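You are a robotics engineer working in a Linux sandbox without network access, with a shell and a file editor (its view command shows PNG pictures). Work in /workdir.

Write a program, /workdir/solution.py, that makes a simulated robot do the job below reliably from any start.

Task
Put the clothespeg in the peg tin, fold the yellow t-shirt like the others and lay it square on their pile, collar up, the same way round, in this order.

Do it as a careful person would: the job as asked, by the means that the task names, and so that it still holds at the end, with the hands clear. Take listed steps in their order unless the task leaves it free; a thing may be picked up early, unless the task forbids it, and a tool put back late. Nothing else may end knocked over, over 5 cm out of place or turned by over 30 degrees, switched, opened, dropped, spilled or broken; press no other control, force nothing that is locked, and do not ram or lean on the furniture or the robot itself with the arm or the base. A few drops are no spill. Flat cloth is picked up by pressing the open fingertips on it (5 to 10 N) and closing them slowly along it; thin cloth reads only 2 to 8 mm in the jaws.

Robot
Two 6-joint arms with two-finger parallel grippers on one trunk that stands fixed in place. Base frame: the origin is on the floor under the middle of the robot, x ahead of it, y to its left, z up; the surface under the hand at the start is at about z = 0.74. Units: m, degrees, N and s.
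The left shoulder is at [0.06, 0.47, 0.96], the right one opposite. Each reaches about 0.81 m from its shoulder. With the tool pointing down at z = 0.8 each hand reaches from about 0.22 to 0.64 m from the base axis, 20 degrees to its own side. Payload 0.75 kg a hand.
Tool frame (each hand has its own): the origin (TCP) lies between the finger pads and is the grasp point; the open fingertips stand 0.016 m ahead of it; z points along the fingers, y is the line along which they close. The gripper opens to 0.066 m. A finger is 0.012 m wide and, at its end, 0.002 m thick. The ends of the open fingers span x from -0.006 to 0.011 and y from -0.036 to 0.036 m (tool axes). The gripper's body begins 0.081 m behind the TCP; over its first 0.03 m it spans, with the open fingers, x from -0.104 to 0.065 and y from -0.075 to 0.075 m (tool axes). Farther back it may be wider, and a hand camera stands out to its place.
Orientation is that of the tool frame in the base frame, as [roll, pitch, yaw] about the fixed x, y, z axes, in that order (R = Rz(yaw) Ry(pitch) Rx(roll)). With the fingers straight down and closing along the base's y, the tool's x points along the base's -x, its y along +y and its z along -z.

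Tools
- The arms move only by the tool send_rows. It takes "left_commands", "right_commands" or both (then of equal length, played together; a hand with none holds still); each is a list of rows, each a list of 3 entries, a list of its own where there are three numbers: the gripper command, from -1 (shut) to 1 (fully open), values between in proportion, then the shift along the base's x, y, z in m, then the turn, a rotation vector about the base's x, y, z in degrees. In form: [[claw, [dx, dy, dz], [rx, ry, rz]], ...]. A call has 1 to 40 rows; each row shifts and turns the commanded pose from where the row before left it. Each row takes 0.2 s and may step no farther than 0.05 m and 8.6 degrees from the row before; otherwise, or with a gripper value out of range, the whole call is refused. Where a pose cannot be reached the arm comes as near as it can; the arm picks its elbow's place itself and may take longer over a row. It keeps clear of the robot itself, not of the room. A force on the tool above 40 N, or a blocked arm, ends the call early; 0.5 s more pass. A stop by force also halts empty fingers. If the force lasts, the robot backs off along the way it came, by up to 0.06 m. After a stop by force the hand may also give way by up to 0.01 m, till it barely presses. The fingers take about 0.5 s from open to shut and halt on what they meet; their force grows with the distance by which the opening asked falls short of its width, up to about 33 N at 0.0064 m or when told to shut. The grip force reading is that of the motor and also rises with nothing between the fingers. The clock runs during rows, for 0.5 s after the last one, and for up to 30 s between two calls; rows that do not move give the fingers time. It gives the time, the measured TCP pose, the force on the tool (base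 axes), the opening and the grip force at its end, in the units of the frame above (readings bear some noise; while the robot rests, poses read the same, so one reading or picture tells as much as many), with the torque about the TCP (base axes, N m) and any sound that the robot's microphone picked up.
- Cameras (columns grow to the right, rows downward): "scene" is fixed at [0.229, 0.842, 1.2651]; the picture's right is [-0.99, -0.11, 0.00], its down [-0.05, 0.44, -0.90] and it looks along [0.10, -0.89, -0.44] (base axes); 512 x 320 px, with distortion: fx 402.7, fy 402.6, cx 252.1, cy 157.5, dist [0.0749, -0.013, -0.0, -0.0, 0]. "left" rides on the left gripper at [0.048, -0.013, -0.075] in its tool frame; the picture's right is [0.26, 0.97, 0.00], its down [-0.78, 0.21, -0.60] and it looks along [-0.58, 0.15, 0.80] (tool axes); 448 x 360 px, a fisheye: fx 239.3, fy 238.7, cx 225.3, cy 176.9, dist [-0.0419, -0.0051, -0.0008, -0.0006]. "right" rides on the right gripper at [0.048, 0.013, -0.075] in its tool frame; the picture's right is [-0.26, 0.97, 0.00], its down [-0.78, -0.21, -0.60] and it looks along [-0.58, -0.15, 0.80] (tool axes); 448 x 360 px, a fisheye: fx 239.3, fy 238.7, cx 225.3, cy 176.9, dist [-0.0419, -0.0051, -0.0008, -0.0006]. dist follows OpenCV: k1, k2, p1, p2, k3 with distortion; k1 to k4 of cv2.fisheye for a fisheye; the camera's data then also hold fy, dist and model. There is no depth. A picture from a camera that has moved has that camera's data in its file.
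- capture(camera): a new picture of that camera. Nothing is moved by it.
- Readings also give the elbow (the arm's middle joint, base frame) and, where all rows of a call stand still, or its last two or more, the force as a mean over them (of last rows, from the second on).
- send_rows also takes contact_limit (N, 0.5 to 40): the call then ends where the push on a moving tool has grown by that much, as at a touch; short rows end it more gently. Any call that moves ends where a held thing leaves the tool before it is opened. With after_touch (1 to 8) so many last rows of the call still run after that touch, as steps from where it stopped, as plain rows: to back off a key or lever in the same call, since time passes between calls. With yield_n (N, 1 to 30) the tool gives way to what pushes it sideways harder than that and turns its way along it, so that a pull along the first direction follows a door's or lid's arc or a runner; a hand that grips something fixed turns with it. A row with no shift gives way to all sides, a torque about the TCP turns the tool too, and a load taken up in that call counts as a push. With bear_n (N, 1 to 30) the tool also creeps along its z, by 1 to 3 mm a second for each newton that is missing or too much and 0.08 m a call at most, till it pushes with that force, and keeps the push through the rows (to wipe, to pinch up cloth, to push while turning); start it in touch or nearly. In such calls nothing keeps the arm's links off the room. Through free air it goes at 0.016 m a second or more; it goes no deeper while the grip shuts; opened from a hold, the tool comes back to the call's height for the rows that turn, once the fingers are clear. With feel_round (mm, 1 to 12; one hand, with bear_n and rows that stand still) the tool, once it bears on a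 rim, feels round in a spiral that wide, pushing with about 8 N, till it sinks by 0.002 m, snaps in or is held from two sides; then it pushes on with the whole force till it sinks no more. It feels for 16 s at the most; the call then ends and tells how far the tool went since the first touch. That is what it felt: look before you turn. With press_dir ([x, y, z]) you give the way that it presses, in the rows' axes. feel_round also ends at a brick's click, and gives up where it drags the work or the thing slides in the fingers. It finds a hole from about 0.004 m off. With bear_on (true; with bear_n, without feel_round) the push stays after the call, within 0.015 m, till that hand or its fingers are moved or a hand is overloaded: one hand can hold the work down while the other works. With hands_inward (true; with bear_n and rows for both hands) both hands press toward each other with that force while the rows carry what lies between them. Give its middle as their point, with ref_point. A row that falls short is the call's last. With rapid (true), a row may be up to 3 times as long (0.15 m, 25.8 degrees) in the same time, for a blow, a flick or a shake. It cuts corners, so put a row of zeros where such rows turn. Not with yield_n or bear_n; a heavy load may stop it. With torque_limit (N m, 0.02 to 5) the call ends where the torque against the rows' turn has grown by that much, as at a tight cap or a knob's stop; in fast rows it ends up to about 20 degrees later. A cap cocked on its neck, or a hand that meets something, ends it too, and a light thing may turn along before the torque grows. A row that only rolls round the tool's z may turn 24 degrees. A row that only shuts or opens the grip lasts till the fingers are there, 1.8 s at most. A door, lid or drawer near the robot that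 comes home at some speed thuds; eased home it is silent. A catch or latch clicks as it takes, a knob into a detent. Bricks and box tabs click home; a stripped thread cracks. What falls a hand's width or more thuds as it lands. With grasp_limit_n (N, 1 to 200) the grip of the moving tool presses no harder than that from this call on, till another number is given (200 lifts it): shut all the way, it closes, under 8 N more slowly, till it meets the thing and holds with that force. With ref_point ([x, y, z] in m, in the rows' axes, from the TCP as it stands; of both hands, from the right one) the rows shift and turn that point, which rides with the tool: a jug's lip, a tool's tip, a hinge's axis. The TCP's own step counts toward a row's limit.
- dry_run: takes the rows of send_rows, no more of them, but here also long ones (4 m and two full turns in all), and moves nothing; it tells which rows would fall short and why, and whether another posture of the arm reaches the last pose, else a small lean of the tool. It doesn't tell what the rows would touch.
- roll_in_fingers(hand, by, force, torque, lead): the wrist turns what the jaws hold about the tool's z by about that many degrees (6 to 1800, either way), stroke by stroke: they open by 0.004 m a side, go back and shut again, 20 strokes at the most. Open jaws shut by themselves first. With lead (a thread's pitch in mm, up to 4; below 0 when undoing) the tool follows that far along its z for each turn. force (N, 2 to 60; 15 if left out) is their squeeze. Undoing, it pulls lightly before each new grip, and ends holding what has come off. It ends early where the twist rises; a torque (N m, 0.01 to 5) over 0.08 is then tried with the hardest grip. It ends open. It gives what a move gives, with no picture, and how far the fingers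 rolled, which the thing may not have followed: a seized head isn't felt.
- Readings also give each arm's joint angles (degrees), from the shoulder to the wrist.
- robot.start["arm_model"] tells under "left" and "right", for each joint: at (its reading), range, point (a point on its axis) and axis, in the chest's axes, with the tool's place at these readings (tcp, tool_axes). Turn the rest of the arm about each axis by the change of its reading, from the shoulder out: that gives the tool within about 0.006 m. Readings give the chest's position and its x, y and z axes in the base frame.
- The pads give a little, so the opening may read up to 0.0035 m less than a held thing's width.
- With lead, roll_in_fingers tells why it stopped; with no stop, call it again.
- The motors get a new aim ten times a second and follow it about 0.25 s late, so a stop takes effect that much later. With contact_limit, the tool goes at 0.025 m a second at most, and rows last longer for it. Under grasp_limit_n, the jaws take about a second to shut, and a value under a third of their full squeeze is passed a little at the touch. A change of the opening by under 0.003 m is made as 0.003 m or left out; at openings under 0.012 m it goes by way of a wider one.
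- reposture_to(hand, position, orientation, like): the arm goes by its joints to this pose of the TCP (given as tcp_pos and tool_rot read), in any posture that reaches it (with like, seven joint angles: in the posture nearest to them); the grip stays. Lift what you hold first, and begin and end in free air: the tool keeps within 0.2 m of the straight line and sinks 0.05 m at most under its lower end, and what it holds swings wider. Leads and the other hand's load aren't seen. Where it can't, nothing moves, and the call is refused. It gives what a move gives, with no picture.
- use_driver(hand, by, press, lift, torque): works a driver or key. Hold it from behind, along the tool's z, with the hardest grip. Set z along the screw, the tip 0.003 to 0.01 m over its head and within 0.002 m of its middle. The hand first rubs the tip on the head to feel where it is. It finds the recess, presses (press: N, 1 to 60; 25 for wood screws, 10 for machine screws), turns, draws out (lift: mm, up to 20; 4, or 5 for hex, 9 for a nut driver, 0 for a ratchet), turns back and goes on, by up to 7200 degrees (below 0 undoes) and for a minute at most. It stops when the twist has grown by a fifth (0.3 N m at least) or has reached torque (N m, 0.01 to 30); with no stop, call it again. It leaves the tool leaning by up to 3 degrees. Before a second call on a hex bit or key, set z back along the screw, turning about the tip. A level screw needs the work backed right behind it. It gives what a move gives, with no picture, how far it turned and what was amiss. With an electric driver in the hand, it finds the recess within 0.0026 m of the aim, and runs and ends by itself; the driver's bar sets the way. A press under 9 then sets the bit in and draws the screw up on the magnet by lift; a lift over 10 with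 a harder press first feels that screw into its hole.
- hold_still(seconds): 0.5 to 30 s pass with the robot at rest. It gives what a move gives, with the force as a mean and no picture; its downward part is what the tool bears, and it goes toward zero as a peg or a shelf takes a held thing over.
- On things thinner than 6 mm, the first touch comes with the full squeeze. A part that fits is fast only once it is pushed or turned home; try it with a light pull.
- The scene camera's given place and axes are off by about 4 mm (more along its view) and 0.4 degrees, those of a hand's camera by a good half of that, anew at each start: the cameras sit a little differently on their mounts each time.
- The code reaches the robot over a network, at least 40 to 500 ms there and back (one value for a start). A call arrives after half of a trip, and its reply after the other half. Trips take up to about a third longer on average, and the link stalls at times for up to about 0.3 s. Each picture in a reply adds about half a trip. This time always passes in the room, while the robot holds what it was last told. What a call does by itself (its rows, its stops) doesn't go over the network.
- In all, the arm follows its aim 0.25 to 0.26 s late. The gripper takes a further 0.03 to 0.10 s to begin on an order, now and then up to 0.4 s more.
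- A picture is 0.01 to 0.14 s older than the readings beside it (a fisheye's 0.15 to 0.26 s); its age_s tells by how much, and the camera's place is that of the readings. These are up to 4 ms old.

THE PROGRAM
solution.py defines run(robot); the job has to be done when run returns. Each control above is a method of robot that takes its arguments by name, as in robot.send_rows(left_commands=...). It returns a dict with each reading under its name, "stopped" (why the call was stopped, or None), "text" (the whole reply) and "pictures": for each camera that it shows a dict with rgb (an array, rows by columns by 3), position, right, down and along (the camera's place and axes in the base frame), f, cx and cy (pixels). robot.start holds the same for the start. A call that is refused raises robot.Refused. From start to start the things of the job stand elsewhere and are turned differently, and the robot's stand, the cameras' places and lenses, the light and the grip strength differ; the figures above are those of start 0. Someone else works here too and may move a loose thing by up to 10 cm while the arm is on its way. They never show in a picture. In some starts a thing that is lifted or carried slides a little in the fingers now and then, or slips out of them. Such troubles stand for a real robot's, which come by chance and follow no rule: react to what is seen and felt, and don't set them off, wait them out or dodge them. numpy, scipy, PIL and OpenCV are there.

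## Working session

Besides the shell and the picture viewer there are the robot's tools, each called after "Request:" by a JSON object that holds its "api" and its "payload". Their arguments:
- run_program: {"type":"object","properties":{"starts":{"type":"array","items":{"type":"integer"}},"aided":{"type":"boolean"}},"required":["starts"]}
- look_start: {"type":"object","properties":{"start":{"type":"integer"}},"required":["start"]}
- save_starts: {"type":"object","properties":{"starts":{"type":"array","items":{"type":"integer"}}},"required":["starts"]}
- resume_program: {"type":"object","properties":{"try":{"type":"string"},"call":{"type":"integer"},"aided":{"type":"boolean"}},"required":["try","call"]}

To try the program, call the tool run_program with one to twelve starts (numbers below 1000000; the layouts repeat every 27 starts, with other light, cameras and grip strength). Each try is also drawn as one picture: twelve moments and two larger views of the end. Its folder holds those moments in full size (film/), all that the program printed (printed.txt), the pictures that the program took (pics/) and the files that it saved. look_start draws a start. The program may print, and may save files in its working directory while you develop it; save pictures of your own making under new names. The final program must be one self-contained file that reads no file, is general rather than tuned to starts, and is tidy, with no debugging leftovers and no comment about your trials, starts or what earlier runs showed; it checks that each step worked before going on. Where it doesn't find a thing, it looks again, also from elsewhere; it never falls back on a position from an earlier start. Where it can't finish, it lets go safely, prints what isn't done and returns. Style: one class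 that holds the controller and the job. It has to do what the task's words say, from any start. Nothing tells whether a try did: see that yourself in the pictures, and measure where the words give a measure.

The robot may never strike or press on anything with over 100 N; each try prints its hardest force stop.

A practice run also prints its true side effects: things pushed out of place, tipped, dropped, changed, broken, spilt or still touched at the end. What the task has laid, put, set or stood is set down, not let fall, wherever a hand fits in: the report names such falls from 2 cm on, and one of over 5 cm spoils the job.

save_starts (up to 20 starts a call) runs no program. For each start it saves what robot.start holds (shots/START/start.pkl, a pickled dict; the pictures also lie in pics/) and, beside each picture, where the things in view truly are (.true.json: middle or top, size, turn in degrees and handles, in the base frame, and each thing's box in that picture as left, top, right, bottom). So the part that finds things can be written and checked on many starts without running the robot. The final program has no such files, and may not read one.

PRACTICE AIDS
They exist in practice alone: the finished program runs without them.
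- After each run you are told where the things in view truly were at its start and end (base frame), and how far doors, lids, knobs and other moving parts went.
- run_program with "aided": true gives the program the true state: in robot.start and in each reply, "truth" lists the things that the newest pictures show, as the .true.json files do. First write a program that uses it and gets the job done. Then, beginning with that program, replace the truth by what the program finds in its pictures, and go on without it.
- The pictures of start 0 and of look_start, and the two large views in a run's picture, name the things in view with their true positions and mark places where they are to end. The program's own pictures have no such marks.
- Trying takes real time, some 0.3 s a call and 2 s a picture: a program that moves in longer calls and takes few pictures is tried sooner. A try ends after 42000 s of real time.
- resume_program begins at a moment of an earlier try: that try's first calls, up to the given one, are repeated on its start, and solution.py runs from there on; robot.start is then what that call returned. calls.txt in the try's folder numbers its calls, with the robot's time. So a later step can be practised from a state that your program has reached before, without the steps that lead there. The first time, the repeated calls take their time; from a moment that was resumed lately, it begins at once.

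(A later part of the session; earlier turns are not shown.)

```bash
cd /workdir/dev; cat part2.py
```

```text
# ---------------------------------------------------------------- the shirt's lie

SHIRT_DEPTH = depth_in(painted(SHIRT + [0.3, 0]))
NO_CREASE = np.array([-1.0, 0, 0])


def shirt_depth(points, frame):
    return lookup(SHIRT_DEPTH, local(points, frame) + [0.3, 0])


def mirrored(points, crease):
    """A crease is a frame on the fold line whose first axis points into the cloth."""
    return placed(local(points, crease) * [-1, 1], crease)


def lying_at(points, frame, crease):
    """Where points of the flat shirt lie when it is folded over at a crease."""
    points = local(placed(points, frame), crease)
    return placed(np.stack([abs(points[..., 0]), points[..., 1]], -1), crease)


def folded_depth(points, frame, crease):
    layers = np.maximum(shirt_depth(points, frame), shirt_depth(mirrored(points, crease), frame))
    return np.minimum(layers, local(points, crease)[..., 0])


def astray(apple, place):
    return area(apple & (length(MAP - place) > 0.06)) > 0.08 * APPLE_AREA + 0.2 * area(apple)


def read_lie(mask, apple):
    """Explain a silhouette as the shirt lying flat, or folded over once along one of the silhouette's sides."""
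    depth, edge, outline = depth_in(mask), border(mask), dense(SHIRT, 0.015)
    edge = edge[::max(1, len(edge) // 100)]
    corners = cv2.approxPolyDP(convex(edge).astype(np.float32)[:, None], 0.015, True)[:, 0].astype(float)
    sides = sorted(zip(corners, np.roll(corners, -1, 0)), key=lambda side: -length(side[1] - side[0]))
    creases = [np.r_[(a + b) / 2, bearing(b - a) + 90] for a, b in sides[:3] if length(b - a) > 0.2]
    middles, angles = MAP[::5, ::5][mask[::5, ::5]], np.arange(0, 360, 10)[:, None]
    frames = np.concatenate([middles - 0.22 * toward(angles), np.repeat(angles[..., None], len(middles), 1)], -1)

    def misses(frame, crease, every=1):
        return np.concatenate([folded_depth(edge[::every], frame, crease),
                               hinge(-lookup(depth, lying_at(outline[::every], frame, crease)))], -1)

    lies = []
    for crease in [NO_CREASE] + creases:
        cost = np.minimum(abs(misses(frames[:, :, None], crease, 3)), 0.03).mean(-1)
        least = cost.min(1)
        dips = np.flatnonzero((least <= np.roll(least, 1)) & (least <= np.roll(least, -1)))
        for i in sorted(dips, key=least.__getitem__)[:4]:
            start = np.r_[frames[i, cost[i].argmin()], crease]
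            x, rest = settle(lambda x: misses(x[:3], x[3:]), start, (0.015, 0.006))
            rest *= 0.75 if crease is NO_CREASE else 1
            rest *= 2 if astray(apple, lying_at([APPLE, 0], x[:3], x[3:])) else 1
            lies.append(SimpleNamespace(frame=x[:3], crease=x[3:], cost=rest, mask=mask, depth=depth))
    lie = min(lies, key=lambda lie: lie.cost)
    lie.overlap = overlap(mask, folded_depth(MAP, lie.frame, lie.crease) > 0)
    return lie


def grip_at(mask, corner):
    """The spot at which to pinch a corner of the cloth, and the bearing that leads inward from it."""
    inward = unit(MAP[mask & (length(MAP - corner) < 0.05)].mean(0) - corner)
    return corner + 0.018 * inward, bearing(inward)


def diagonals(lie):
    """Pairs of spots on a sleeve's tip and on the opposite corner of the hem, where both lie bare and well apart."""
    corners = convex(border(lie.mask))
    for side in (1, -1):
        ends = np.array([[0.29, 0.24 * side], [0, -0.146 * side]])
        flat, lying = placed(ends, lie.frame), lying_at(ends, lie.frame, lie.crease)
        doubled = shirt_depth(mirrored(flat, lie.crease), lie.frame) > -0.01
        covered = any(doubled & (abs(local(flat, lie.crease)[:, 0]) > 0.03))
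        seen = corners[length(corners - lying[:, None]).argmin(1)]
        if length(seen - lying).max() < 0.045 and length(seen[0] - seen[1]) > 0.25 and not covered:
            yield from permutations(grip_at(lie.mask, corner)[0] for corner in seen)


def collar_outline():
    top = dense(SHIRT)
    return top[(top[:, 0] > 0.3) & (abs(top[:, 1]) < 0.115)]


def find_shoulders(lie, apple):
    """The frame that suits the collar's outline and, for each hand, a spot on a shoulder's rim, if these show."""
    neck, ahead = lying_at([[SHOULDER[0], 0], [SHIRT_LENGTH, 0]], lie.frame, lie.crease)
    top = collar_outline() - [SHOULDER[0], 0]
    frame, _ = settle(lambda x: lookup(lie.depth, placed(top, x)), [*neck, bearing(ahead - neck)], (0.01, 0.004))
    lines = [placed(np.linspace([0.012, across], [-0.045, across], 30), frame) for across in SHOULDER[1] * np.r_[-1, 1]]
    spots = [line[lookup(lie.depth, line) > 0.008][:1] for line in lines]
    fits = np.mean(abs(lookup(lie.depth, placed(top, frame))) < 0.007) > 0.6
    frame[:2] = placed([-SHOULDER[0], 0], frame)
    if fits and all(map(len, spots)) and not astray(apple, placed([APPLE, 0], frame)):
        return SimpleNamespace(frame=frame, spots=np.concatenate(spots))
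    return None


def lies_open(mask, shoulders):
    """Whether the shirt's trunk and shoulders lie flat, with little cloth anywhere else but in the sleeves."""
    along, across = np.moveaxis(local(MAP, shoulders.frame), -1, 0)
    trunk = (abs(along - 0.24) < 0.13) & (abs(across) < 0.125)
    stray = (along > SHIRT_LENGTH + 0.012) | (along < 0.15) & (abs(across) > 0.185)
    return (min(mask[trunk & (across * side > 0.05)].mean() for side in (1, -1)) > 0.93 and area(mask & stray) < 0.002
            and local(shoulders.spots, shoulders.frame)[:, 0].min() > 0.36)


def fit_halved(mask, apple, guess):
    """The frame of the shirt folded in half, square to its fold, and how far along it that fold lies."""
    depth, collar, fold = depth_in(mask), collar_outline(), np.linspace([0, -0.1], [0, 0.1], 120)

    def misses(x):
        outline = placed(np.r_[collar, fold + [x[3], 0]], x[:3])
        return np.r_[lookup(depth, outline), np.repeat(local(apple, x[:3])[1] / 2, 60)]

    x, _ = settle(misses, [*(apple - APPLE * toward(guess)), guess, HALF_FOLD], (0.03, 0.01))
    return x[:3], x[3]


# ---------------------------------------------------------------- pushing the pile

RUN_UP, PUSH_LEAN, LOADED_LEAN = 0.035, 22, 28
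PUSH_WRISTS = (HAND + FINGERTIP) * toward([80, 60])
PUSH_KINDS = list(product((0, 90, 180, 270), (-5, -2.5, 0, 2.5, 5)))
POSE_STEP = np.array([0.02, 0.02, 10])
POSES = np.stack(np.mgrid[14:37, -36:8, :36], -1) * POSE_STEP


def pose_cells(frames):
    cells = (frames - POSES[0, 0, 0]) / POSE_STEP
    return np.clip(cells[..., 0], 0, 22), np.clip(cells[..., 1], 0, 43), cells[..., 2] % 36


def pose_lookup(field, frames):
    return ndimage.map_coordinates(np.dstack([field, field[..., :1]]), pose_cells(frames), order=1)


def arc(starts, face, bend, travel):
    """The pile's frames, and the fingertips' (x, y, way), as one of its faces is pushed along a circle."""
    behind, aside, follows = (0.114, -0.008 * bend, 0.8) if face % 180 == 0 else (0.09, -0.01 * bend, 1)
    turned, starts = np.degrees(bend * travel)[:, None], starts[..., None, :]
    shifts = (travel * np.sinc(turned[:, 0] / 360))[:, None] * toward(face + turned[:, 0] / 2)
    touches = placed([-behind, aside], np.c_[shifts, turned + face])
    middles = placed([behind, -aside], np.c_[touches, follows * turned + face])
    return (np.concatenate([placed(middles, starts), starts[..., 2:] + follows * turned], -1),
            np.concatenate([placed(touches, starts), starts[..., 2:] + turned + face], -1))


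def push_toil(path, travel, room):
    """For each hand, what it costs to push so far along a path; endless from where it lacks reach or room."""
    ways, toil = toward(path[..., 2]), {}
    tips = path[..., :2] - np.where(travel > 0, 0, RUN_UP)[:, None] * ways
    aside = 0.033 * ways[..., ::-1] * [1, -1]
    free = np.minimum(lookup(room, tips + aside, 0), lookup(room, tips - aside, 0)) > 0.022
    free &= tips[..., 0] > 0.27 + 0.04 * hinge(ways[..., 0])
    for hand, effort in (("left", 1.8), ("right", 1)):
        stretch = np.minimum(*(np.hypot(radius(hand, tips - back * ways), up - 0.21) for back, up in PUSH_WRISTS))
        easy = free & (stretch < REACH - 0.008) & (radius(hand, tips - 0.06 * ways) > 0.28)
        toil[hand] = np.where(np.logical_and.accumulate(easy, -1) & (travel > 0), effort + 2 * travel, np.inf)
    return toil


def push_guide(error, room, table):
    """For each pose of the pile: the risk of passing there, and the toil left, on average, till error is under 1."""
    clearance = np.min([lookup(room, placed(point, POSES)) for point in dense(convex(FOLDED * 1.07), 0.04)], 0)
    risk = (hinge(0.025 - clearance) / 0.012)**2 + hinge(0.06 - clearance) / 0.06
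    risk += (hinge(0.115 - lookup(table, POSES[..., :2])) / 0.025)**2
    travel, moves = np.arange(16) * 0.02, []
    for face, bend in PUSH_KINDS:
        frames, path = arc(POSES, face, bend, travel)
        cells = np.ravel_multi_index(np.rint(pose_cells(frames)).astype(int), risk.shape, mode="wrap")
        toil = np.minimum(*push_toil(path, travel, room).values()) + np.maximum.accumulate(risk.ravel()[cells], -1)
        moves.append((cells.astype(np.uint16), toil.astype(np.float32)))
    rest = np.full(risk.shape, 40.0)
    for _ in range(14):
        best = np.min([(toil + np.float32(rest.ravel())[cells]).min(-1) for cells, toil in moves], 0)
        rest = np.where(error(POSES) < 1, error(POSES) / 2, np.minimum(best, 40))
        rest = ndimage.gaussian_filter(rest, 0.5, mode=("nearest", "nearest", "wrap"))
    return SimpleNamespace(risk=risk, rest=rest, room=room, error=error)


def best_push(frame, guide, shunned):
    """The hand, the fingertips' path and the pile's next frame for the push that leaves the least toil."""
    travel, options = np.arange(31) * 0.01, []
    for face, bend in PUSH_KINDS:
        frames, path = arc(frame, face, bend, travel)
        after = np.where(guide.error(frames) < 0.8, guide.error(frames) / 2,
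                         pose_lookup(guide.rest, frames) + 2.0 * (travel < 0.035))
        after += np.maximum.accumulate(pose_lookup(guide.risk, frames)) + 4 * (face == shunned)
        for hand, toil in push_toil(path, travel, guide.room).items():
            n = np.argmin(toil + after)
            options.append(SimpleNamespace(toil=(toil + after)[n], hand=hand, face=face, path=path[:n + 1],
                                           frame=frames[n]))
    return min(options, key=lambda option: option.toil)
```

```bash
cd /workdir/dev; sed -n 1,430p part3.py
```

```text
# ---------------------------------------------------------------- the job

class Folder:
    """Drives both arms through the job. A step that goes wrong raises RuntimeError and is made good by its caller."""

    def __init__(self, robot):
        self.robot, self.state = robot, robot.start
        self.error = {"left": np.zeros(12), "right": np.zeros(12), "scene": np.zeros(6)}
        self.mount, self.command, self.aim, self.yaw, self.adrift = {}, {}, {}, {}, set()
        self.things, self.homes, self.table, self.edge = {}, {}, None, None
        self.turns, self.overhang = None, None
        self.openings, self.layings, self.last_step = 0, 0, None
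        for hand in SIDE:
            p, R = forward(hand, self.joints(hand))
            pic = picture(robot.start["pictures"][hand])
            self.mount[hand] = (R.T @ (pic.position - p), R.T @ pic.R)
            self.aim[hand] = SimpleNamespace(grip=OPEN)
            self.resync(hand)

    @staticmethod
    def expect(condition, trouble):
        if not condition:
            raise RuntimeError(trouble)

    # ------------------------------------------------------------ moving

    def joints(self, hand):
        return np.radians(np.delete(self.state[hand + "_joint angles"], 2))

    def pose(self, hand):
        """Where the tool truly is."""
        return forward(hand, self.joints(hand) + self.error[hand][:6])

    def tip(self, hand):
        p, R = self.pose(hand)
        return p + R[:, 2] * FINGERTIP

    def width(self, hand):
        return self.state[hand + "_gripper_width"]

    def holds(self, hand):
        return self.aim[hand].grip == SHUT and self.width(hand) > 0.0008

    def resync(self, hand):
        """Take the measured pose for the commanded one, till the hand is free to regain that exactly."""
        p, R = forward(hand, self.joints(hand))
        self.command[hand] = (p + [0, 0, SAG / 2], R)
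        self.aim[hand].p, self.aim[hand].R = self.pose(hand)
        self.adrift.add(hand)

    def leg_rows(self, hands, leg):
        """Rows for one straight leg, spaced evenly within the limits of a row."""
        shares, step, paths, grips = np.linspace(0, 1, 13), leg.get("step", 0.047), {}, {}
        for hand in hands:
            aim, goal = self.aim[hand], leg.get(hand, {})
            p, R, grip = np.asarray(goal.get("p", aim.p), float), goal.get("R", aim.R), goal.get("grip", aim.grip)
            roll = [inverse(hand, *within_reach(hand, *pose))[5] for pose in ((aim.p, aim.R), (p, R))]
            spin = -SIDE[hand] * (roll[1] - roll[0]) if abs(roll[1] - roll[0]) > 1.5 else 0
            turn = Rotation.from_matrix(R @ about(2, -spin) @ aim.R.T).as_rotvec()
            paths[hand] = (aim.p, p - aim.p, aim.R, turn, spin)
            grips[hand] = (aim.grip if leg.get("gently") else grip, grip)
            aim.p, aim.R, aim.grip = p, R, grip

        def commanded(hand, share):
            p, shift, R, turn, spin = paths[hand]
            R = Rotation.from_rotvec(turn * share).as_matrix() @ R @ about(2, spin * share)
            return forward(hand, inverse(hand, *within_reach(hand, p + shift * share, R)) - self.error[hand][:6])

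        def steps(hand, shares):
            poses = [self.command[hand]] + [commanded(hand, share) for share in shares[1:]]
            turns = Rotation.from_matrix([b[1] @ a[1].T for a, b in zip(poses, poses[1:])]).as_rotvec(degrees=True)
            return np.diff([p for p, _ in poses], axis=0), turns, poses[-1]

        loads = [np.maximum(length(shifts) / step, length(turns) / 8.2)
                 for shifts, turns, _ in (steps(hand, shares) for hand in hands)]
        effort = np.r_[0, np.cumsum(np.max(loads, 0) + 1e-6)]
        count = max(leg.get("rows", 1), int(np.ceil(effort[-1] - 0.01)))
        moves = {hand: steps(hand, np.interp(np.linspace(0, effort[-1], count + 1), effort, shares)) for hand in hands}
        rows = {hand: [] for hand in hands}
        for i in range(count):
            parts = 1 + int(max(max(length(shifts[i]) / (step + 0.0029), length(turns[i]) / 8.55)
                                for shifts, turns, _ in moves.values()))
            for hand, (shifts, turns, self.command[hand]) in moves.items():
                grip = np.interp(i + 1, [0, count], grips[hand])
                rows[hand] += [[float(grip), (shifts[i] / parts).tolist(), (turns[i] / parts).tolist()]] * parts
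        return rows

    def move(self, *legs):
        """Play legs of the form {hand: {p, R, grip}, step, rows, gently}."""
        hands = [hand for hand in SIDE if any(hand in leg for leg in legs)]
        parts = [self.leg_rows(hands, leg) for leg in legs]
        rows = {hand: [row for part in parts for row in part[hand]] for hand in hands}
        for first in range(0, len(rows[hands[0]]), 40):
            self.state = self.robot.send_rows(**{hand + "_commands": rows[hand][first:first + 40] for hand in hands})
            cut_short = self.state["stopped"] or "out of reach" in self.state["text"]
            if cut_short:
                break
        shortfall = max(length(self.command[hand][0] - forward(hand, self.joints(hand))[0]) for hand in hands)
        if cut_short or shortfall > 0.07:
            for hand in hands:
                self.resync(hand)
            self.expect(not self.state["stopped"], self.state["stopped"])
            self.expect(shortfall < 0.035, "a pose is out of reach")

    def raised(self, hands, by, **more):
        return {hand: dict(p=self.aim[hand].p + [0, 0, by], **more) for hand in hands}

    @staticmethod
    def parked(*hands):
        return {hand: dict(p=[0.34, 0.42 * SIDE[hand], 1.04], R=tool(-25 * SIDE[hand]), grip=OPEN) for hand in hands}

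    def let_go(self, hands, opening=0.035):
        self.attempt(self.move, {hand: dict(grip=jaws(opening)) for hand in hands}, self.raised(hands, 0.08))

    def regain(self, hand):
        """Park an empty hand by its joints, which fixes its commanded pose; that lies higher by the arm's sag."""
        aim, pose = self.aim[hand], self.parked(hand)[hand]
        self.attempt(self.move, {hand: dict(p=at(aim.p, max(aim.p[2], 0.95)), grip=OPEN)})
        q = inverse(hand, pose["p"], pose["R"]) - self.error[hand][:6]
        p, R = forward(hand, q)
        self.state = self.robot.reposture_to(
            hand=hand, position=(p + [0, 0, SAG]).tolist(), like=np.insert(np.degrees(q), 2, 0).tolist(),
            orientation=Rotation.from_matrix(R).as_euler("xyz", True).tolist())
        if self.state["stopped"]:
            self.resync(hand)
        else:
            self.command[hand], aim.p, aim.R = (p, R), np.array(pose["p"]), pose["R"]
            self.adrift.remove(hand)

    def stance(self, tips, yaws, give=(20, 25, 5), **more):
        return stance(tips, yaws, self.things.values(), give, **more)

    def pinch(self, spots, yaws, opening, tries=2):
        """Press the open fingertips on the cloth, close them along it and lift it a little."""
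        plan = self.stance({hand: at(spot, TABLE) for hand, spot in spots.items()}, yaws)
        self.expect(plan.fault < 0.006, "the cloth is out of reach")
        self.yaw.update({hand: yaws[hand] + twist for hand, twist in zip(spots, plan.turns[::3])})
        self.turns, empty = None, list(spots)

        def above(height, **more):
            return {hand: dict(plan.poses[hand], p=goal + [0, 0, height], **more) for hand, goal in goals.items()}

        for deeper in 0.003 * np.arange(tries):
            goals = {hand: plan.poses[hand]["p"] for hand in empty}
            self.move(above(0.11, grip=jaws(opening)), above(0.045))
            for hand, goal in goals.items():
                miss = np.clip(self.pose(hand)[0] - goal - [0, 0, 0.045], -0.015, 0.015)
                press = 0.004 + deeper + 0.018 * hinge(radius(hand, goal) - 0.42)
                goals[hand] = goal - miss - at(0.003 * toward(heading(hand, goal)), press)
            self.move(above(0.008), above(0.003), dict(above(0, grip=SHUT), rows=3, gently=True))
            self.move(above(0.045))
            empty = [hand for hand in spots if not self.holds(hand)]
            if not empty:
                return
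        raise RuntimeError("a pinch came up empty")

    def carry(self, *way, turn=0, step=0.047):
        """Take what both hands hold through pairs of fingertip places, turning the hands on the way."""
        legs = []
        for tips in way:
            self.yaw = {hand: self.yaw[hand] + turn / len(way) for hand in SIDE}
            yaws = {hand: heading(hand, tips[hand]) + np.clip(self.yaw[hand] - heading(hand, tips[hand]), -150, 150)
                    for hand in SIDE}
            plan = self.stance({hand: tips[hand] for hand in SIDE}, yaws, (25, 25, 20), seed=self.turns)
            legs.append(dict(plan.poses, step=step))
            self.turns = plan.turns
        self.move(*legs)
        self.expect(all(map(self.holds, SIDE)), "the shirt slipped")

    def lower(self, *way):
        """Carry down a way, and make up on its last leg for the hands' sag."""
        self.carry(*way[:-1], step=0.035)
        sag = {hand: np.clip(way[-2][hand] - self.tip(hand), -0.015, 0.015) * [0, 0, 1] for hand in SIDE}
        self.carry({hand: way[-1][hand] + sag[hand] for hand in SIDE})

    def hoist(self, goal):
        """Lift what both hands hold and swing it round to a pair of places, never wider than it was picked up."""
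        start = {hand: self.tip(hand) + [0, 0, 0.07] for hand in SIDE}
        (first, first_line), (last, last_line) = (((t["left"] + t["right"]) / 2, t["left"] - t["right"])
                                                  for t in (start, goal))
        turn, way = wrap(bearing(last_line) - bearing(first_line)), [start]
        for share in np.linspace(0, 1, 2 + int(abs(turn) / 25))[1:]:
            span = length(first_line[:2]) + share * (length(last_line[:2]) - length(first_line[:2]))
            line = at(span * toward(bearing(first_line) + share * turn), share * last_line[2])
            way.append({hand: first + share * (last - first) + SIDE[hand] * line / 2 for hand in SIDE})
        self.carry(*way, turn=turn)

    def tauten(self, tips, most):
        """Draw the hands apart from these places till the cloth holds them back; give the span to keep."""
        middle, line = (tips["left"] + tips["right"]) / 2, tips["left"] - tips["right"]
        span = length(line)
        while True:
            reached = length(self.tip("left") - self.tip("right"))
            if span - reached > 0.016 or span > most:
                return reached + 0.013
            span += 0.022
            self.carry({hand: middle + SIDE[hand] * unit(line) * span / 2 for hand in SIDE})

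    # ------------------------------------------------------------ seeing

    def place_camera(self, pic, error=None):
        """Set a picture's true viewpoint from its read one and the camera's errors."""
        e = self.error[pic.name] if error is None else error
        slip = Rotation.from_rotvec(e[-3:]).as_matrix()
        if pic.name == "scene":
            pic.position, pic.R = pic.read[0] + e[:3], pic.read[1] @ slip
        else:
            p, R = forward(pic.name, pic.read + e[:6])
            offset, axes = self.mount[pic.name]
            pic.position, pic.R = p + R @ (offset + e[6:9]), R @ axes @ slip
        return pic

    def adopt(self, name, data):
        pic = picture(data)
        pic.name, pic.read = name, (pic.position, pic.R)
        if name != "scene":
            offset, axes = self.mount[name]
            R = pic.R @ axes.T
            pic.read = inverse(name, pic.position - R @ offset, R)
        return self.place_camera(pic)

    def shoot(self, name):
        return self.adopt(name, self.robot.capture(camera=name)["pictures"][name])

    def view(self, poses, *idle):
        """Pictures by empty hands from these poses, once they have come to rest; an idle hand is parked."""
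        for hand in sorted(self.adrift.intersection([*poses, *idle])):
            self.attempt(self.regain, hand)
        self.move({**{hand: dict(pose, grip=OPEN) for hand, pose in poses.items()}, **self.parked(*idle)}, {})
        return [self.shoot(hand) for hand in poses]

    def tour(self, stops, middle=0):
        """Pictures by both hands from mirrored stops (place, yaw, lean), and one of the scene."""
        pics = []
        for (x, y, z), yaw, lean in stops:
            pics += self.view({hand: dict(p=[x, middle + y * k, z], R=tool(yaw * k, lean)) for hand, k in SIDE.items()})
        return pics + [self.shoot("scene")]

    def look_round(self, shift=0):
        return self.tour([((0.36, 0.2 + shift, 1.08), -20, -15), ((0.46, 0.3 + shift, 1.02), -110, 10),
                          ((0.5, 0.36 + shift, 1.1), 10, 10), ((0.42, 0.18 + shift, 1.0), 50, -20),
                          ((0.33, 0.25 + shift, 1.12), -45, 10)])

    def look_down(self):
        return self.tour([((0.37, 0.17, 1.105), -25, 0), ((0.5, 0.19, 1.08), -30, 10)], MIDDLE - 0.03)

    def look_at(self, hand, xy, *idle):
        pics = []
        for swing, back in ((-15, 0.05), (15, 0.11)):
            yaw, back = heading(hand, xy) + swing, max(back, radius(hand, xy) + back - 0.56)
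            pics += self.view({hand: dict(p=at(xy[:2] - toward(yaw) * back, 1.06), R=tool(yaw))}, *idle)
        return pics

    def calibrate(self, pics):
        """Find the joints' and cameras' errors that make all pictures agree on the table's mottling."""
        arm = np.r_[np.radians([1.5, 0.7, 0.7, 4, 1.5, 3]), [0.0025] * 3, np.radians([0.2] * 3)]
        spread = np.r_[arm, arm, [0.005] * 3, np.radians([0.4] * 3)]
        parts = {"left": slice(0, 12), "right": slice(12, 24), "scene": slice(24, 30)}
        scaled = np.zeros(30)

        def gaps(x):
            for pic in pics:
                self.place_camera(pic, (x * spread)[parts[pic.name]])
            origins = np.array([pic.position for pic in pics])[owners]
            lines = np.einsum("nkij,nkj->nki", np.array([pic.R for pic in pics])[owners], sights)
            points = origins + lines * (TABLE - origins[..., 2:]) / lines[..., 2:]
            return (points[:, 0] - points[:, 1])[:, :2]

        for search, tolerances in ((24, (0.03, 0.01, 0.004)), (8, (0.004,)), (4, (0.003,))):
            grains, owners, sights = [table_grain(pic) for pic in pics], [], []
            for i, j in combinations(range(len(pics)), 2):
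                for pair in match_grain(grains[j], grains[i], search):
                    owners.append((j, i))
                    sights.append([(at(xy, TABLE) - pics[k].position) @ pics[k].R for xy, k in zip(pair, (j, i))])
            if len(owners) < 30:
                return False
            owners, sights = np.array(owners), np.array(sights)
            for tolerance in np.repeat(tolerances, 2):
                weight = 1 / np.hypot(tolerance, length(gaps(scaled)))[:, None] / np.sqrt(1 + len(owners) / 200)
                scaled = least_squares(lambda x: np.r_[(gaps(x) * weight).ravel(), x], scaled, max_nfev=4).x
            agreeing = np.median(length(gaps(scaled))) < 0.008
        if agreeing:
            self.error = {name: (scaled * spread)[part] for name, part in parts.items()}
            for hand, aim in self.aim.items():
                aim.p, aim.R = forward(hand, inverse(hand, *self.command[hand]) + self.error[hand][:6])
        return agreeing

    def shirt_in(self, pics, z=TABLE + 0.006, around=None):
        """The shirt's silhouette, with the apple printed on it."""
        yellow, red = (survey(pics, colour, z) * (self.table > -0.07) * (MAP_X < 0.84) for colour in ("yellow", "red"))
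        return largest(yellow + red * hull_of(largest(yellow > 0.5, around)) > 0.5, around)

    def tray_in(self, pics, middle, angles):
        """The tray's frame, from all sides but its left one, which may overhang the table."""
        filled = (survey(pics, "pale", RIM - 0.003) > 0.5) & (self.table > 0.005)
        rim = dense(TRAY)
        frame, share = fit_outline(hull_of(largest(filled, middle)), rim[rim[:, 1] < 0.08], middle, angles)
        return frame if share > 0.5 and length(frame[:2] - middle) < 0.14 else None

    def tin_in(self, pics):
        return find_thing(hull_of(largest((survey(pics, "red", RIM) > 0.5) & (MAP_X < 0.83) & (MAP_Y < 0))), TIN)

    def pile_in(self, pics, near=None, angles=range(0, 360, 45)):
        """The pile's frame; once the shirt hides the pile, it is told from the shirt's known overhang."""
        cloth = (survey(pics, "green", PILE_TOP - 0.005) > 0.5) & (self.table > -0.04)
        if self.overhang is None:
            return find_thing(cloth, FOLDED, angles)
        shirt = self.shirt_in(pics, PILE_TOP + 0.015, near)
        frame = find_thing(largest(cloth | shirt, near), FOLDED * 1.05, angles)
        if frame is not None and shirt.any():
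            frame[:2] = placed(extent(shirt, frame).mean(0) - self.overhang, frame)
        return frame

    def peg_in(self, pics):
        """The peg's place and yaw and the level that it lies on: the table, the pile or the tin."""
        tin, pile, beyond, finds = self.things["tin"], self.things["pile"], self.table < 0.008, []
        on_table = (self.table > 0.02) & (MAP_X < 0.82) & (MAP_Y < 0.5) & (distance_to(tin, at(MAP, TABLE)) > 0.01)
        on_pile = distance_to(pile, at(MAP, TABLE)) == 0
        in_tin = (abs(local(MAP, tin.frame)) < tin.half - 0.012).all(-1)
        for colour, level, likely in (("table", TABLE, 1.35 * on_table), ("green", PILE_TOP, on_pile),
                                      ("red", TABLE + 0.012, in_tin)):
            ground = sum(survey(pics, name, level + 0.01) for name in {colour, "table"})
            score, peg = find_peg(survey(pics, "pale", level + 0.01) * ~beyond, np.maximum(ground, beyond), likely)
            finds.append((score, np.r_[peg, level]))
        score, peg = max(finds, key=lambda find: find[0])
        return peg if score > 0.5 else None

    def take_stock(self):
        """Calibrate the arms, and find the table, the tin, the pile and the tray."""
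        pics = [self.adopt(name, data) for name, data in self.robot.start["pictures"].items()]
        for shift in (0, 0.05, -0.02):
            pics = [self.place_camera(pic) for pic in pics[-11:] + self.look_round(shift)]
            if not self.calibrate(pics):
                continue
            self.table = depth_in(hull_of(largest(survey(pics, "table", TABLE) > 0.6)))
            self.edge, heap = MAP_X[(self.table > 0) & (abs(MAP_Y) < 0.2)].min(initial=1), self.shirt_in(pics, RIM)
            tray = self.tray_in(pics, MAP[heap].mean(0), range(-60, 90, 30)) if heap.any() else None
            found = {"tin": (self.tin_in(pics), TIN, RIM + 0.005), "pile": (self.pile_in(pics), FOLDED, PILE_TOP),
                     "tray": (tray, TRAY, RIM)}
            if all(frame is not None for frame, _, _ in found.values()):
                self.things = {name: block(*thing) for name, thing in found.items()}
                return pics
        raise RuntimeError("the tin, the pile and the tray with the shirt were not all found")

    # ------------------------------------------------------------ the peg

    def grasp_peg(self, hand, peg, lean):
        """Hover over the peg, follow it if it has moved, and take it by its middle."""
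        for _ in range(4):
            yaw = easy_yaw(hand, peg, peg[2])
            p, R = within_reach(hand, at(peg, peg[3] + 0.018), tool(yaw, lean))
            hover = p - R[:, 2] * 0.13 - at(toward(yaw), 0) * 0.03
            seen = self.peg_in(self.view({hand: dict(p=hover, R=R)}, OTHER[hand]))
            self.expect(seen is not None and radius(hand, seen) < 0.72, "the peg is no longer where it was")
            shift, turn, peg = length(seen[:2] - peg[:2]), abs(wrap(seen[2] - peg[2], 180)), seen
            if shift < 0.015 and turn < 15:
                break
        p = at(peg, peg[3] + 0.018)
        self.move({hand: dict(p=p + [0, 0, 0.04], grip=jaws(0.04))})
        self.move({hand: dict(p=p - np.clip(self.pose(hand)[0] - p, -0.012, 0.012) * [1, 1, 0]), "step": 0.025},
                  {hand: dict(grip=SHUT), "rows": 2})
        self.expect(0.008 < self.width(hand) < 0.024, "the grasp missed the peg")

    def deliver_peg(self, hand, p, R):
        """Carry the peg to a place and set it down."""
        clear = max(0.845, self.aim[hand].p[2] + 0.04)
        self.move({hand: dict(p=at(self.aim[hand].p, clear))}, {hand: dict(p=at(p, clear + 0.02), R=R)},
                  {hand: dict(p=p + [0, 0, 0.065])})
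        self.expect(self.width(hand) > 0.008, "the peg slipped")
        self.move({hand: dict(p=p - np.clip(self.pose(hand)[0] - p, -0.015, 0.015) * [1, 1, 0]), "step": 0.025})
        self.expect(self.width(hand) > 0.008, "the peg slipped")
        self.let_go([hand], 0.03)

    def stow_peg(self, pics):
        """The right hand serves the tin; the left one first brings over a peg that lies too far off for it."""
        tin = self.things["tin"]
        for attempt in range(10):
            try:
                close = self.look_at("right", tin.frame)
                frame, peg = self.tin_in(close), self.peg_in(pics + close)
                tin.frame = tin.frame if frame is None else frame
                self.expect(peg is not None, "the peg is not in sight")
                ends = local(placed([[0.055, 0], [-0.055, 0]], peg[:3]), tin.frame)
                if (abs(ends) < tin.half - 0.002).all():
                    return
                if radius("right", peg) > 0.61 and radius("left", peg) < radius("right", peg):
                    self.grasp_peg("left", peg, 0)
                    self.deliver_peg("left", np.array([max(0.38, self.edge + 0.09), -0.03, TABLE + 0.019]), tool(-20))
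                    pics = self.look_down()
                else:
                    p = at(tin.frame, TABLE + 0.024)
                    R = within_reach("right", p, tool(easy_yaw("right", p, tin.frame[2])))[1]
                    self.grasp_peg("right", peg, np.clip(np.degrees(np.arcsin(-R[2, 0])), -25, 25))
                    self.deliver_peg("right", p + at(R[:2, 2] * 0.006, 0.006 * abs(R[2, 1])), R)
                    pics = []
            except RuntimeError as trouble:
                print("Peg:", trouble)
                self.let_go(SIDE, 0.04)
                pics = self.look_round(0.02 * (attempt % 3))
        raise RuntimeError("the peg could not be brought into the tin")

    # ------------------------------------------------------------ the tray and the pile

    def shift_tray(self, goal):
        """Slide the tray by its right rim."""
        tray = self.things["tray"]
        for _ in range(5):
            pics = self.look_at("left", tray.frame, "right")
            frame = self.tray_in(pics, tray.frame[:2], tray.frame[2] + np.array([-15, 15]))
            tray.frame = tray.frame if frame is None else frame
            if length(tray.frame[:2] - goal[:2]) < 0.02 and abs(wrap(tray.frame[2] - goal[2])) < 10:
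                return
            rim = min((tray.half - 0.003) * [[1, 0], [-1, 0], [0, 1], [0, -1]], key=lambda p: placed(p, tray.frame)[1])
            start, end = placed(rim, tray.frame), placed(rim, goal)
            yaw = easy_yaw("left", start, tray.frame[2] + bearing(rim) + 90)
            try:
                self.move({"left": dict(p=at(start, 0.88), R=tool(yaw), grip=jaws(0.04))})
                self.move({"left": dict(p=at(start, RIM - 0.006))}, {"left": dict(grip=SHUT), "rows": 2})
                self.expect(self.holds("left"), "the grasp missed the rim")
                self.move({"left": dict(p=at(end, RIM - 0.003), R=tool(yaw + wrap(goal[2] - tray.frame[2])))})
            except RuntimeError as trouble:
                print("Tray:", trouble)
            if self.holds("left"):
                tray.frame = np.r_[self.tip("left")[:2] - (end - goal[:2]), goal[2]]
            self.let_go(["left"], 0.04)
        raise RuntimeError("the tray could not be moved")

    def find_pile(self, near):
```

```bash
cd /workdir/dev; sed -n 430,850p part3.py
```

```text
    def find_pile(self, near):
        """Find the pile anew, somewhere between its last frame and this one."""
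        pile, pics = self.things["pile"], []
        turn = near[2] - pile.frame[2]
        angles = pile.frame[2] + turn / 2 + (abs(turn) / 2 + 20) * np.linspace(-1, 1, 5)
        for place in (near[:2], (near + pile.frame)[:2] / 2 + [0.03, -0.06], pile.frame[:2] + [-0.03, 0.06]):
            pics += self.look_at("right", place, "left")
            frame = self.pile_in(pics, place, angles)
            if frame is not None:
                pile.frame = frame
                return pics
        pile.frame = near
        raise RuntimeError("the pile is not in sight")

    def push(self, hand, path, room):
        """Push along (x, y, way) with both fingertips just over the table, leaning to touch only the bottom shirt."""
        flip = easy_yaw(hand, path.mean(0), path[:, 2].mean()) - path[:, 2].mean()
        lean = (PUSH_LEAN if self.overhang is None else LOADED_LEAN) * np.cos(np.radians(flip))
        skim = 0.0015 + (0.011 if lean > 0 else -0.006) * np.sin(np.radians(lean))
        trim, floor = np.zeros(3), skim

        def spot(step, height=skim, back=0):
            return at(step[:2] - back * toward(step[2]), TABLE + height)

        def pose(step, *offsets):
            tips, yaws = {hand: spot(step, *offsets) + trim}, {hand: step[2] + flip}
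            return stance(tips, yaws, [self.things["tin"]], (3, 20, 4), lean).poses

        for back in RUN_UP + np.array([0, 0.02, 0.04]):
            fingers = placed([[-back, 0.033], [-back, -0.033]], path[0])
            self.expect(back == RUN_UP or lookup(room, fingers).min() > 0.022, "there is no room beside the pile")
            trim[:] = 0
            self.move({hand: dict(pose(path[0], 0.12, back + 0.01)[hand], grip=OPEN), **self.parked(OTHER[hand])},
                      pose(path[0], 0.06, back + 0.01), pose(path[0], 0.02, back))
            trim[:] = np.clip(spot(path[0], 0.02, back) - self.tip(hand), -0.014, 0.014)
            if self.tip(hand)[2] < TABLE + 0.037:
                self.move(pose(path[0], skim, back))
            if self.tip(hand)[2] < TABLE + 0.015:
                break
        self.expect(self.tip(hand)[2] < TABLE + 0.015, "the fingers do not get down beside the pile")
        # Joint friction holds a hand up as it sinks or moves outward, and down as it moves inward.
        trim[2] = 0.8 * trim[2] + 0.003 * (1 - toward(path[0, 2]) @ toward(heading(hand, path[0])))
        for step in [path[0], *path[:0:-4][::-1]]:
            self.move(dict(pose(step), step=0.025))
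            miss, height = spot(step) - self.tip(hand), self.tip(hand)[2] - TABLE
            floor, lag = np.clip(height, 0.001, floor), length(miss[:2])
            if height - floor > (0.006 if lag > 0.02 else 0.011):
                break
            trim[:2] = np.clip(trim[:2] + 0.5 * miss[:2], -0.014, 0.014)
            trim[2] += 0.8 * miss[2] if miss[2] < 0 else 0.4 * miss[2] + np.clip((lag - 0.009) / 3, 0, 0.004)
        else:
            self.move(dict(pose(step), rows=2))
        self.move(pose(step, 0.022, 0.035), pose(step, 0.13, 0.05))

    def move_pile(self, error, shirt=None):
        """Push the pile, looking after each push, till error(frame) is under 1."""
        pile, guide, shunned = self.things["pile"], None, None
        for pushes in range(30):
            if error(pile.frame) < np.interp(pushes, [2, 6], [1, 1.35]):
                return
            taken = np.any([distance_to(self.things[name], at(MAP, TABLE)) == 0 for name in ("tin", "tray")], 0)
            guide = guide or push_guide(error, depth_in(~taken if shirt is None else ~(taken | shirt)), self.table)
            push = best_push(pile.frame, guide, shunned)
            if push.toil > 35:
                break
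            shunned = None if self.attempt(self.push, push.hand, push.path, guide.room) else push.face
            if shunned is not None or push.hand == "left":
                self.let_go([push.hand], 0.066)
            self.find_pile(push.frame)
        self.expect(error(pile.frame) < 1.7, "the pile could not be pushed into place")

    def return_pile(self, shirt=None):
        home = self.homes["pile"]
        self.move_pile(lambda f: np.hypot(length(f[..., :2] - home[:2]) / 0.023, wrap(f[..., 2] - home[2]) / 14), shirt)

    # ------------------------------------------------------------ opening the shirt out

    def lift_heap(self, hand, pics):
        """Take hold of the shirt by its top, where it lies on the tray or on the pile."""
        top = self.shirt_in(pics, RIM + 0.02)
        self.expect(top.any(), "the shirt is not in sight")
        spot = MAP[top].mean(0)
        floor = PILE_TOP if distance_to(self.things["pile"], at(spot, TABLE)) < 0.01 else TABLE + 0.004
        self.move({hand: dict(p=at(spot, 0.92), R=tool(heading(hand, spot)), grip=OPEN), **self.parked(OTHER[hand])})
        for z in np.linspace(0.825, floor + 0.012, 4):
            self.move({hand: dict(p=at(spot, z), grip=OPEN)}, {hand: dict(grip=SHUT), "rows": 2})
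            if self.width(hand) > 0.002:
                return
            self.move({hand: dict(grip=OPEN), "rows": 2})
        raise RuntimeError("the shirt could not be taken hold of")

    def take_end(self, mask):
        """Pinch the shirt where it stands out farthest, by turns across and along its longest span."""
        middle, corners = MAP[mask].mean(0), convex(border(mask))
        first, last = max(combinations(corners, 2), key=lambda ends: length(ends[1] - ends[0]))
        self.openings += 1
        across = abs(local(corners, [*first, bearing(last - first)])[:, 1])
        for corner in corners[np.argsort(-across if self.openings % 2 else -length(corners - middle))]:
            spot = corner + 0.018 * unit(middle - corner)
            hand = "right" if radius("right", spot) < 0.66 else min(SIDE, key=lambda hand: radius(hand, spot))
            yaw = easy_yaw(hand, spot, bearing(middle - corner))
            if self.can_pinch(hand, spot) and self.stance({hand: at(spot, TABLE)}, {hand: yaw}).fault < 0.003:
                self.move(self.parked(OTHER[hand]))
                self.pinch({hand: spot}, {hand: yaw}, 0.055)
                return hand
        raise RuntimeError("no end of the shirt can be reached")

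    def can_pinch(self, hand, spot):
        return (radius(hand, spot) < 0.715 and lookup(self.table, spot[None])[0] > 0.015
                and all(distance_to(box, at(spot, TABLE)) > 0.03 for box in self.things.values()))

    def trail(self, hand, drop, lift=0.12):
        """Let the shirt hang from one hand, then lay most of it down with its lowest end toward the other hand."""
        k, other = SIDE[hand], OTHER[hand]
        x, y, R = max(0.41, self.edge + 0.11), 0.06 - 0.06 * k, tool(-70 * k)
        self.move({**self.raised([hand], lift), other: dict(grip=OPEN)},
                  {hand: dict(p=[x, y + 0.02 * k, TABLE + drop + 0.06], R=R), **self.parked(other)})
        self.expect(self.holds(hand), "the shirt slipped")
        self.move({hand: dict(p=[x, y, TABLE + drop])},
                  {hand: dict(p=[x + 0.05, y + (drop - 0.16) * k, TABLE + 0.16])})
        self.expect(self.holds(hand), "the shirt slipped")
        self.yaw[hand] = -70 * k

    def open_out(self, hand, by_end):
        """Pass the shirt on by its lowest end till the hands hold it far apart, then spread it."""
        for passes in range(4):
            self.trail(hand, *((0.47,) if by_end else (0.39, 0.36)))
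            other, held = OTHER[hand], self.tip(hand)
            mask = self.shirt_in(self.look_at(other, np.array([held[0] - 0.03, 0.07])))
            cloth = mask & ((held[1] - MAP_Y) * SIDE[hand] > 0.05)
            self.expect(cloth.sum() > 100, "the shirt's end is not in sight")
            spot, inward = grip_at(cloth, max(MAP[cloth], key=lambda point: length(point - held[:2])))
            self.pinch({other: spot}, {other: easy_yaw(other, spot, inward)}, 0.055)
            span = length(spot - held[:2]) + 0.55 * (held[2] - TABLE)
            if by_end and (span > 0.39 or passes > 1):
                break
            hand, by_end = other, True
        self.spread(span - 0.005)

    def spread(self, span):
        """Stretch the shirt between the hands and lay it down, its hanging side first."""
        def line(x, z, y=MIDDLE):
            return {hand: np.array([x, y + SIDE[hand] * span / 2, z]) for hand in SIDE}

        def crowding(place):
            ends = np.array(list(line(place[0], TABLE, place[1]).values()))
            room = min(distance_to(box, ends).min() for box in self.things.values())
            lack = hinge(0.05 - room) + hinge(self.edge + 0.28 - place[0])
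            return length(place - np.array([0.605, 0.02])) + 4 * lack

        self.hoist(line(0.42, 1.08))
        span = self.tauten(line(0.42, 1.08), 0.52)
        x, y = min(product(np.arange(-0.06, 0.07, 0.02) + 0.605, np.arange(0.02, 0.13, 0.02)), key=crowding)
        self.carry(line(x - 0.285, 1.03, y + 0.01), line(x, TABLE + 0.03, y))
        self.let_go(SIDE, 0.045)

    def reopen(self, mask):
        self.open_out(self.take_end(mask), True)

    def spread_crosswise(self, hold):
        self.pinch(hold.spots, hold.yaws, 0.055)
        self.spread(0.42)

    def handiest_hold(self, pairs, line):
        """The handiest of these (left, right) spots to pinch and then turn the hands' line to a bearing, if any."""
        choices = []
        for left, right in pairs:
            spots, present = {"left": left, "right": right}, bearing(left - right)
            turn = wrap(line - present)
            if max(abs(wrap(present - 90)), abs(turn)) > 120 or not all(map(self.can_pinch, SIDE, (left, right))):
                continue
            yaws = {hand: easy_yaw(hand, spots[hand], present + 0.6 * turn) - 0.6 * turn for hand in SIDE}
            plan = self.stance({hand: at(spots[hand], TABLE) for hand in SIDE}, yaws)
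            if plan.fault < 0.003:
                choices.append(SimpleNamespace(cost=plan.effort + abs(turn) / 60, spots=spots, yaws=yaws,
                                               span=length(left - right) + 0.005))
        return min(choices, key=lambda hold: hold.cost, default=None)

    def lay_flat(self, hold):
        """Let the shirt hang by its shoulders and lay it down, collar first; on a narrow table the hem turns under."""
        def pair(x, y, height):
            return {hand: np.array([x, y + SIDE[hand] * hold.span / 2, TABLE + height]) for hand in SIDE}

        slack = hinge(self.edge - 0.295)
        self.pinch(hold.spots, hold.yaws, 0.036)
        self.hoist(pair(0.52, 0.06, 0.44))
        self.carry(pair(0.705 - slack, 0.01, 0.41), pair(0.705, 0.01, 0.41 - slack))
        self.carry(pair(0.66, 0.02, 0.335 - slack), pair(0.5 + slack / 2, 0.04, 0.16 - slack / 2),
                   pair(0.345 + slack, 0.05, 0.022))
        self.let_go(SIDE, 0.03)

    def double_back(self, hold, frame, extra):
        """Lay the shirt down by its shoulders, out and back along a frame; the upper part is longer by twice extra."""
        def pair(along, height):
            line = hold.span * toward(wrap(frame[2] + 90, 180))
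            return {hand: at(placed([along, 0], frame) + SIDE[hand] * line / 2, TABLE + height) for hand in SIDE}

        self.pinch(hold.spots, hold.yaws, 0.036)
        self.hoist(pair(0.082, 0.43))
        self.carry(pair(0.127, 0.402))
        self.lower(pair(0.047, 0.352), pair(extra - 0.084, 0.232 + extra), pair(extra - 0.103, 0.214 + extra))
        self.carry(pair(0.003 + 1.5 * extra, 0.142 + extra / 2), pair(0.097 + 2 * extra, 0.024), step=0.035)
        self.let_go(SIDE, 0.03)

    def turn_over(self, hold):
        """Lay a face-down shirt face up with its collar to the right, where the hands can swap shoulders."""
        slant = np.interp(self.edge, [0.29, 0.33], [0, 22])
        far = [np.clip(self.edge + 0.292, 0.555, 0.595), -0.022, slant - 90]
        self.double_back(hold, np.r_[placed([-0.189, -hold.span / 2], far), far[2]], 0.046)

    # ------------------------------------------------------------ folding

    def halve(self, hold):
        """Fold the collar half onto the hem half, with the collar to the left."""
        self.double_back(hold, [max(0.45, self.edge + 0.15), MIDDLE - 0.012, 90], 0)

    def read_halved(self):
        pics = self.look_down()
        mask = self.shirt_in(pics, TABLE + 0.01)
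        apple = mask & (survey(pics, "red", TABLE + 0.012) > 0.5)
        self.expect(area(apple) > 0.7 * APPLE_AREA, "the halved shirt does not show its front")
        frame, fold = fit_halved(mask, MAP[apple].mean(0), 90)
        along, across = local(MAP[mask], frame).T
        flap = across[abs(along - fold - 0.012) < 0.006].max(initial=0) - SIDE_FOLD
        self.expect(abs(SHIRT_LENGTH - fold - 0.218) < 0.025, "the half fold is out of true")
        self.expect(flap > 0.048, "the near side is too short to turn under")
        return SimpleNamespace(frame=frame, fold=fold, mask=mask)

    def fetch_pile(self, halved):
        """Bring the pile beside the halved shirt and roughly in line with it, where both hands reach across it."""
        def awkward(frames):
            reach = np.maximum(*(radius("left", placed([0.07, side], frames)) for side in (0.09, -0.09)))
            askew = abs(wrap(frames[..., 2] - halved.frame[2] - 20))
            return hinge(reach - 0.675) / 0.028 + hinge(askew - 20) / 7 + hinge(0.4 - frames[..., 0]) / 0.02

        self.move_pile(awkward, halved.mask)

    def take_halved(self):
        """Pinch all layers of the halved shirt on its near fold line; give where, along the shirt from its middle."""
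        for inset in (0.058, 0.072, 0.086):
            halved = self.read_halved()
            along = {"left": SHIRT_LENGTH - inset, "right": halved.fold + 0.025}
            spots = {hand: placed([along[hand], SIDE_FOLD], halved.frame) for hand in SIDE}
            yaws = dict.fromkeys(SIDE, halved.frame[2] - 180)
            if self.attempt(self.pinch, spots, yaws, 0.06, 1) and self.width("left") > 0.0034:
                self.hoist({hand: at(spots[hand] + [0.04, 0.003 * SIDE[hand]], PILE_TOP + 0.35) for hand in SIDE})
                return {hand: along[hand] - (halved.fold + SHIRT_LENGTH) / 2 for hand in SIDE}
            self.let_go(SIDE, 0.06)
        raise RuntimeError("the halved shirt's layers could not all be pinched")

    def drape(self, along):
        """Lay the hanging halved shirt on the pile, out and back, so that both of its sides turn under."""
        def line(ahead, height):
            return {hand: at(placed([along[hand] + 0.005 * SIDE[hand], -ahead], self.things["pile"].frame),
                             PILE_TOP + height) for hand in SIDE}

        self.hoist(line(-0.066, 0.355))
        self.lower(line(-0.056, 0.315), line(0.074, 0.186), line(0.094, 0.164))
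        self.carry(line(0.009, 0.112), line(-0.059, 0.026), step=0.035)
        self.let_go(SIDE, 0.03)

    def pat(self):
        """Press down the fold at the end opposite the collar, which tends to stand up."""
        pile = self.things["pile"].frame
        R = tool(easy_yaw("right", pile, pile[2]))
        for spot in placed([[-0.09, 0.055], [-0.09, -0.055]], pile):
            above = {"right": dict(p=at(spot, 0.9), R=R, grip=jaws(0.035))}
            self.move({**above, **self.parked("left")}, {"right": dict(p=at(spot, PILE_TOP + 0.024)), "step": 0.03},
                      {"rows": 2}, above)

    def flaws(self, pics):
        """What keeps the shirt from lying neatly on the pile."""
        pile = self.things["pile"].frame
        mask = self.shirt_in(pics, PILE_TOP + 0.015, pile[:2])
        apple = mask & (survey(pics, "red", PILE_TOP + 0.028) > 0.5)
        if area(apple) < 0.7 * APPLE_AREA:
            return ["its front does not show"]
        edges, (along, across) = extent(mask, pile), local(MAP[apple].mean(0), pile)
        bare = (survey(pics, "green", PILE_TOP) > 0.5) & (length(MAP - pile[:2]) < 0.25)
        size, self.overhang = edges[1] - edges[0], edges.mean(0)
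        beyond = edges * [[-1], [1]] - PILE_SIZE / 2
        faults = {"its edges are off the pile's": beyond.max() > 0.017 or beyond.min() < -0.022,
                  "it leaves the pile bare": area(bare) > 0.004,
                  "its size is off": abs(size - PILE_SIZE).max() > 0.024,
                  "it is not square": area(mask) < 0.83 * size.prod(),
                  "its collar is turned under": edges[1, 0] - along < 0.122,
                  "its collar is off the middle": abs(across - edges[:, 1].mean()) > 0.02}
        return [name for name, fault in faults.items() if fault]

    def verify(self, pics):
        flaws = self.flaws(pics)
        self.expect(not flaws, "the shirt is not neat: " + ", ".join(flaws))

    def finish(self):
        """Take the halved shirt onto the pile, and the pile back to its place."""
        pile = self.things["pile"]
        self.fetch_pile(self.read_halved())
        self.drape(self.take_halved())
        self.overhang = np.zeros(2)
        self.attempt(self.pat)
        self.verify(self.look_at("right", pile.frame, "left"))
        self.return_pile()
        self.verify(self.find_pile(pile.frame))

    def take_off(self, middle):
        """Take the shirt off the tray or the pile; open it out at once if the pile is in its place."""
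        hand = "left" if radius("left", middle) < max(0.69, radius("right", middle)) else "right"
        self.lift_heap(hand, self.look_at(hand, middle))
        if self.pile_at_rest():
            self.open_out(hand, False)
        else:
            self.lay_aside(hand)

    def pile_at_rest(self):
        return self.overhang is None and length(self.things["pile"].frame[:2] - self.homes["pile"][:2]) < 0.04

    def find_bare_pile(self):
        self.overhang = None
        self.find_pile(self.things["pile"].frame)

    def advance(self):
        """Look at the shirt and take it one step on; tell whether it then lies neatly on the pile."""
        pics = self.look_down()
        if area(self.shirt_in(pics)) < 0.01:
            pics = self.look_round()
        mask, top = self.shirt_in(pics), self.shirt_in(pics, RIM)
        self.expect(area(mask) > 0.01 and top.any(), "the shirt is not in sight")
        middle = at(MAP[top].mean(0), TABLE)
        if any(distance_to(self.things[name], middle) < 0.02 for name in ("tray", "pile")):
            self.layings, self.last_step = 0, None
            self.take_off(middle)
            return False
        if not self.pile_at_rest():
            self.find_bare_pile()
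            self.return_pile(mask)
        step, hold = self.next_step(mask, mask & (survey(pics, "red", TABLE + 0.006) > 0.5))
        self.layings = 1 + self.layings if step == self.lay_flat else int(step == self.turn_over)
        self.last_step = step
        step(hold)
        if step == self.halve:
            self.finish()
        return step == self.halve

    def next_step(self, mask, apple):
        """The step that suits the way the shirt lies on the table, and what to take hold of for it."""
        lie, face_up = read_lie(mask, apple), area(apple) > 0.3 * APPLE_AREA
        plain = lie.overlap > 0.75 and self.last_step != self.halve
        shoulders, choices = plain and find_shoulders(lie, apple), []
        if shoulders and self.layings and (not face_up or lies_open(mask, shoulders)):
            choices.append((self.halve if face_up else self.turn_over, [shoulders.spots], 0))
        if shoulders and self.layings < 4:
            choices.append((self.lay_flat, [shoulders.spots], 90))
        if plain and self.last_step != self.spread_crosswise:
            choices.append((self.spread_crosswise, diagonals(lie), 90))
        for step, pairs, line in choices:
            hold = self.handiest_hold(pairs, line)
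            if hold:
                return step, hold
        return self.reopen, mask

    def lay_aside(self, hand):
        """Lower the shirt from one hand onto the free middle of the table."""
        x, k = max(0.44, self.edge + 0.14), SIDE[hand]
        self.move({**self.raised([hand], 0.2), OTHER[hand]: dict(grip=OPEN)},
                  {hand: dict(p=[x, 0.12 - 0.03 * k, TABLE + 0.44], R=tool(-70 * k)), **self.parked(OTHER[hand])},
                  {hand: dict(p=[x, 0.13 + 0.05 * k, TABLE + 0.06])})
        self.let_go([hand], 0.055)

    def set_down(self):
        """After a mishap, put the shirt back on the table and empty the hands."""
        holders = [hand for hand in SIDE if self.holds(hand) and self.tip(hand)[2] > TABLE + 0.06]
        if holders:
            self.let_go([OTHER[holders[0]]], 0.055)
            self.attempt(self.lay_aside, holders[0])
        self.let_go(SIDE, 0.055)

    def fold_shirt(self):
        for _ in range(40):
            try:
                if self.advance():
                    return
            except RuntimeError as trouble:
                print("Shirt:", trouble)
                self.set_down()
        raise RuntimeError("the shirt is not folded neatly on the pile")

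    # ------------------------------------------------------------ the whole job

    def attempt(self, step, *arguments):
        try:
            step(*arguments)
            return True
        except (RuntimeError, self.robot.Refused) as trouble:
            print("Trouble:", trouble)
            return False

    def make_room(self):
        """Note where the pile and the tray stand, and slide the tray to the table's left end."""
        self.find_bare_pile()
        self.homes = {name: self.things[name].frame.copy() for name in ("pile", "tray")}
        x, _, angle = self.homes["tray"]
        end = MAP_Y[(self.table > 0) & (abs(MAP_X - x) < 0.05)].max()
        self.shift_tray(np.array([x, end - 0.095, 90 * np.round(angle / 90)]))

    def do_job(self):
        steps = {"the peg is not in the tin": lambda: self.stow_peg(self.take_stock()),
                 "the tray was not moved aside": self.make_room,
                 "the shirt is not folded neatly on the pile": self.fold_shirt}
        undone = list(steps)
        while undone and self.attempt(steps[undone[0]]):
            undone.pop(0)
        if self.homes and undone and not self.attempt(self.return_pile):
            undone.append("the pile is not back in its place")
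        if self.homes and not self.attempt(self.shift_tray, self.homes["tray"]):
            undone.append("the tray is not back in its place")
        self.attempt(self.move, self.raised(SIDE, 0.03, grip=OPEN), self.parked(*SIDE))
        print("Not done: " + "; ".join(undone) if undone else "Done.")


def run(robot):
    Folder(robot).do_job()
```

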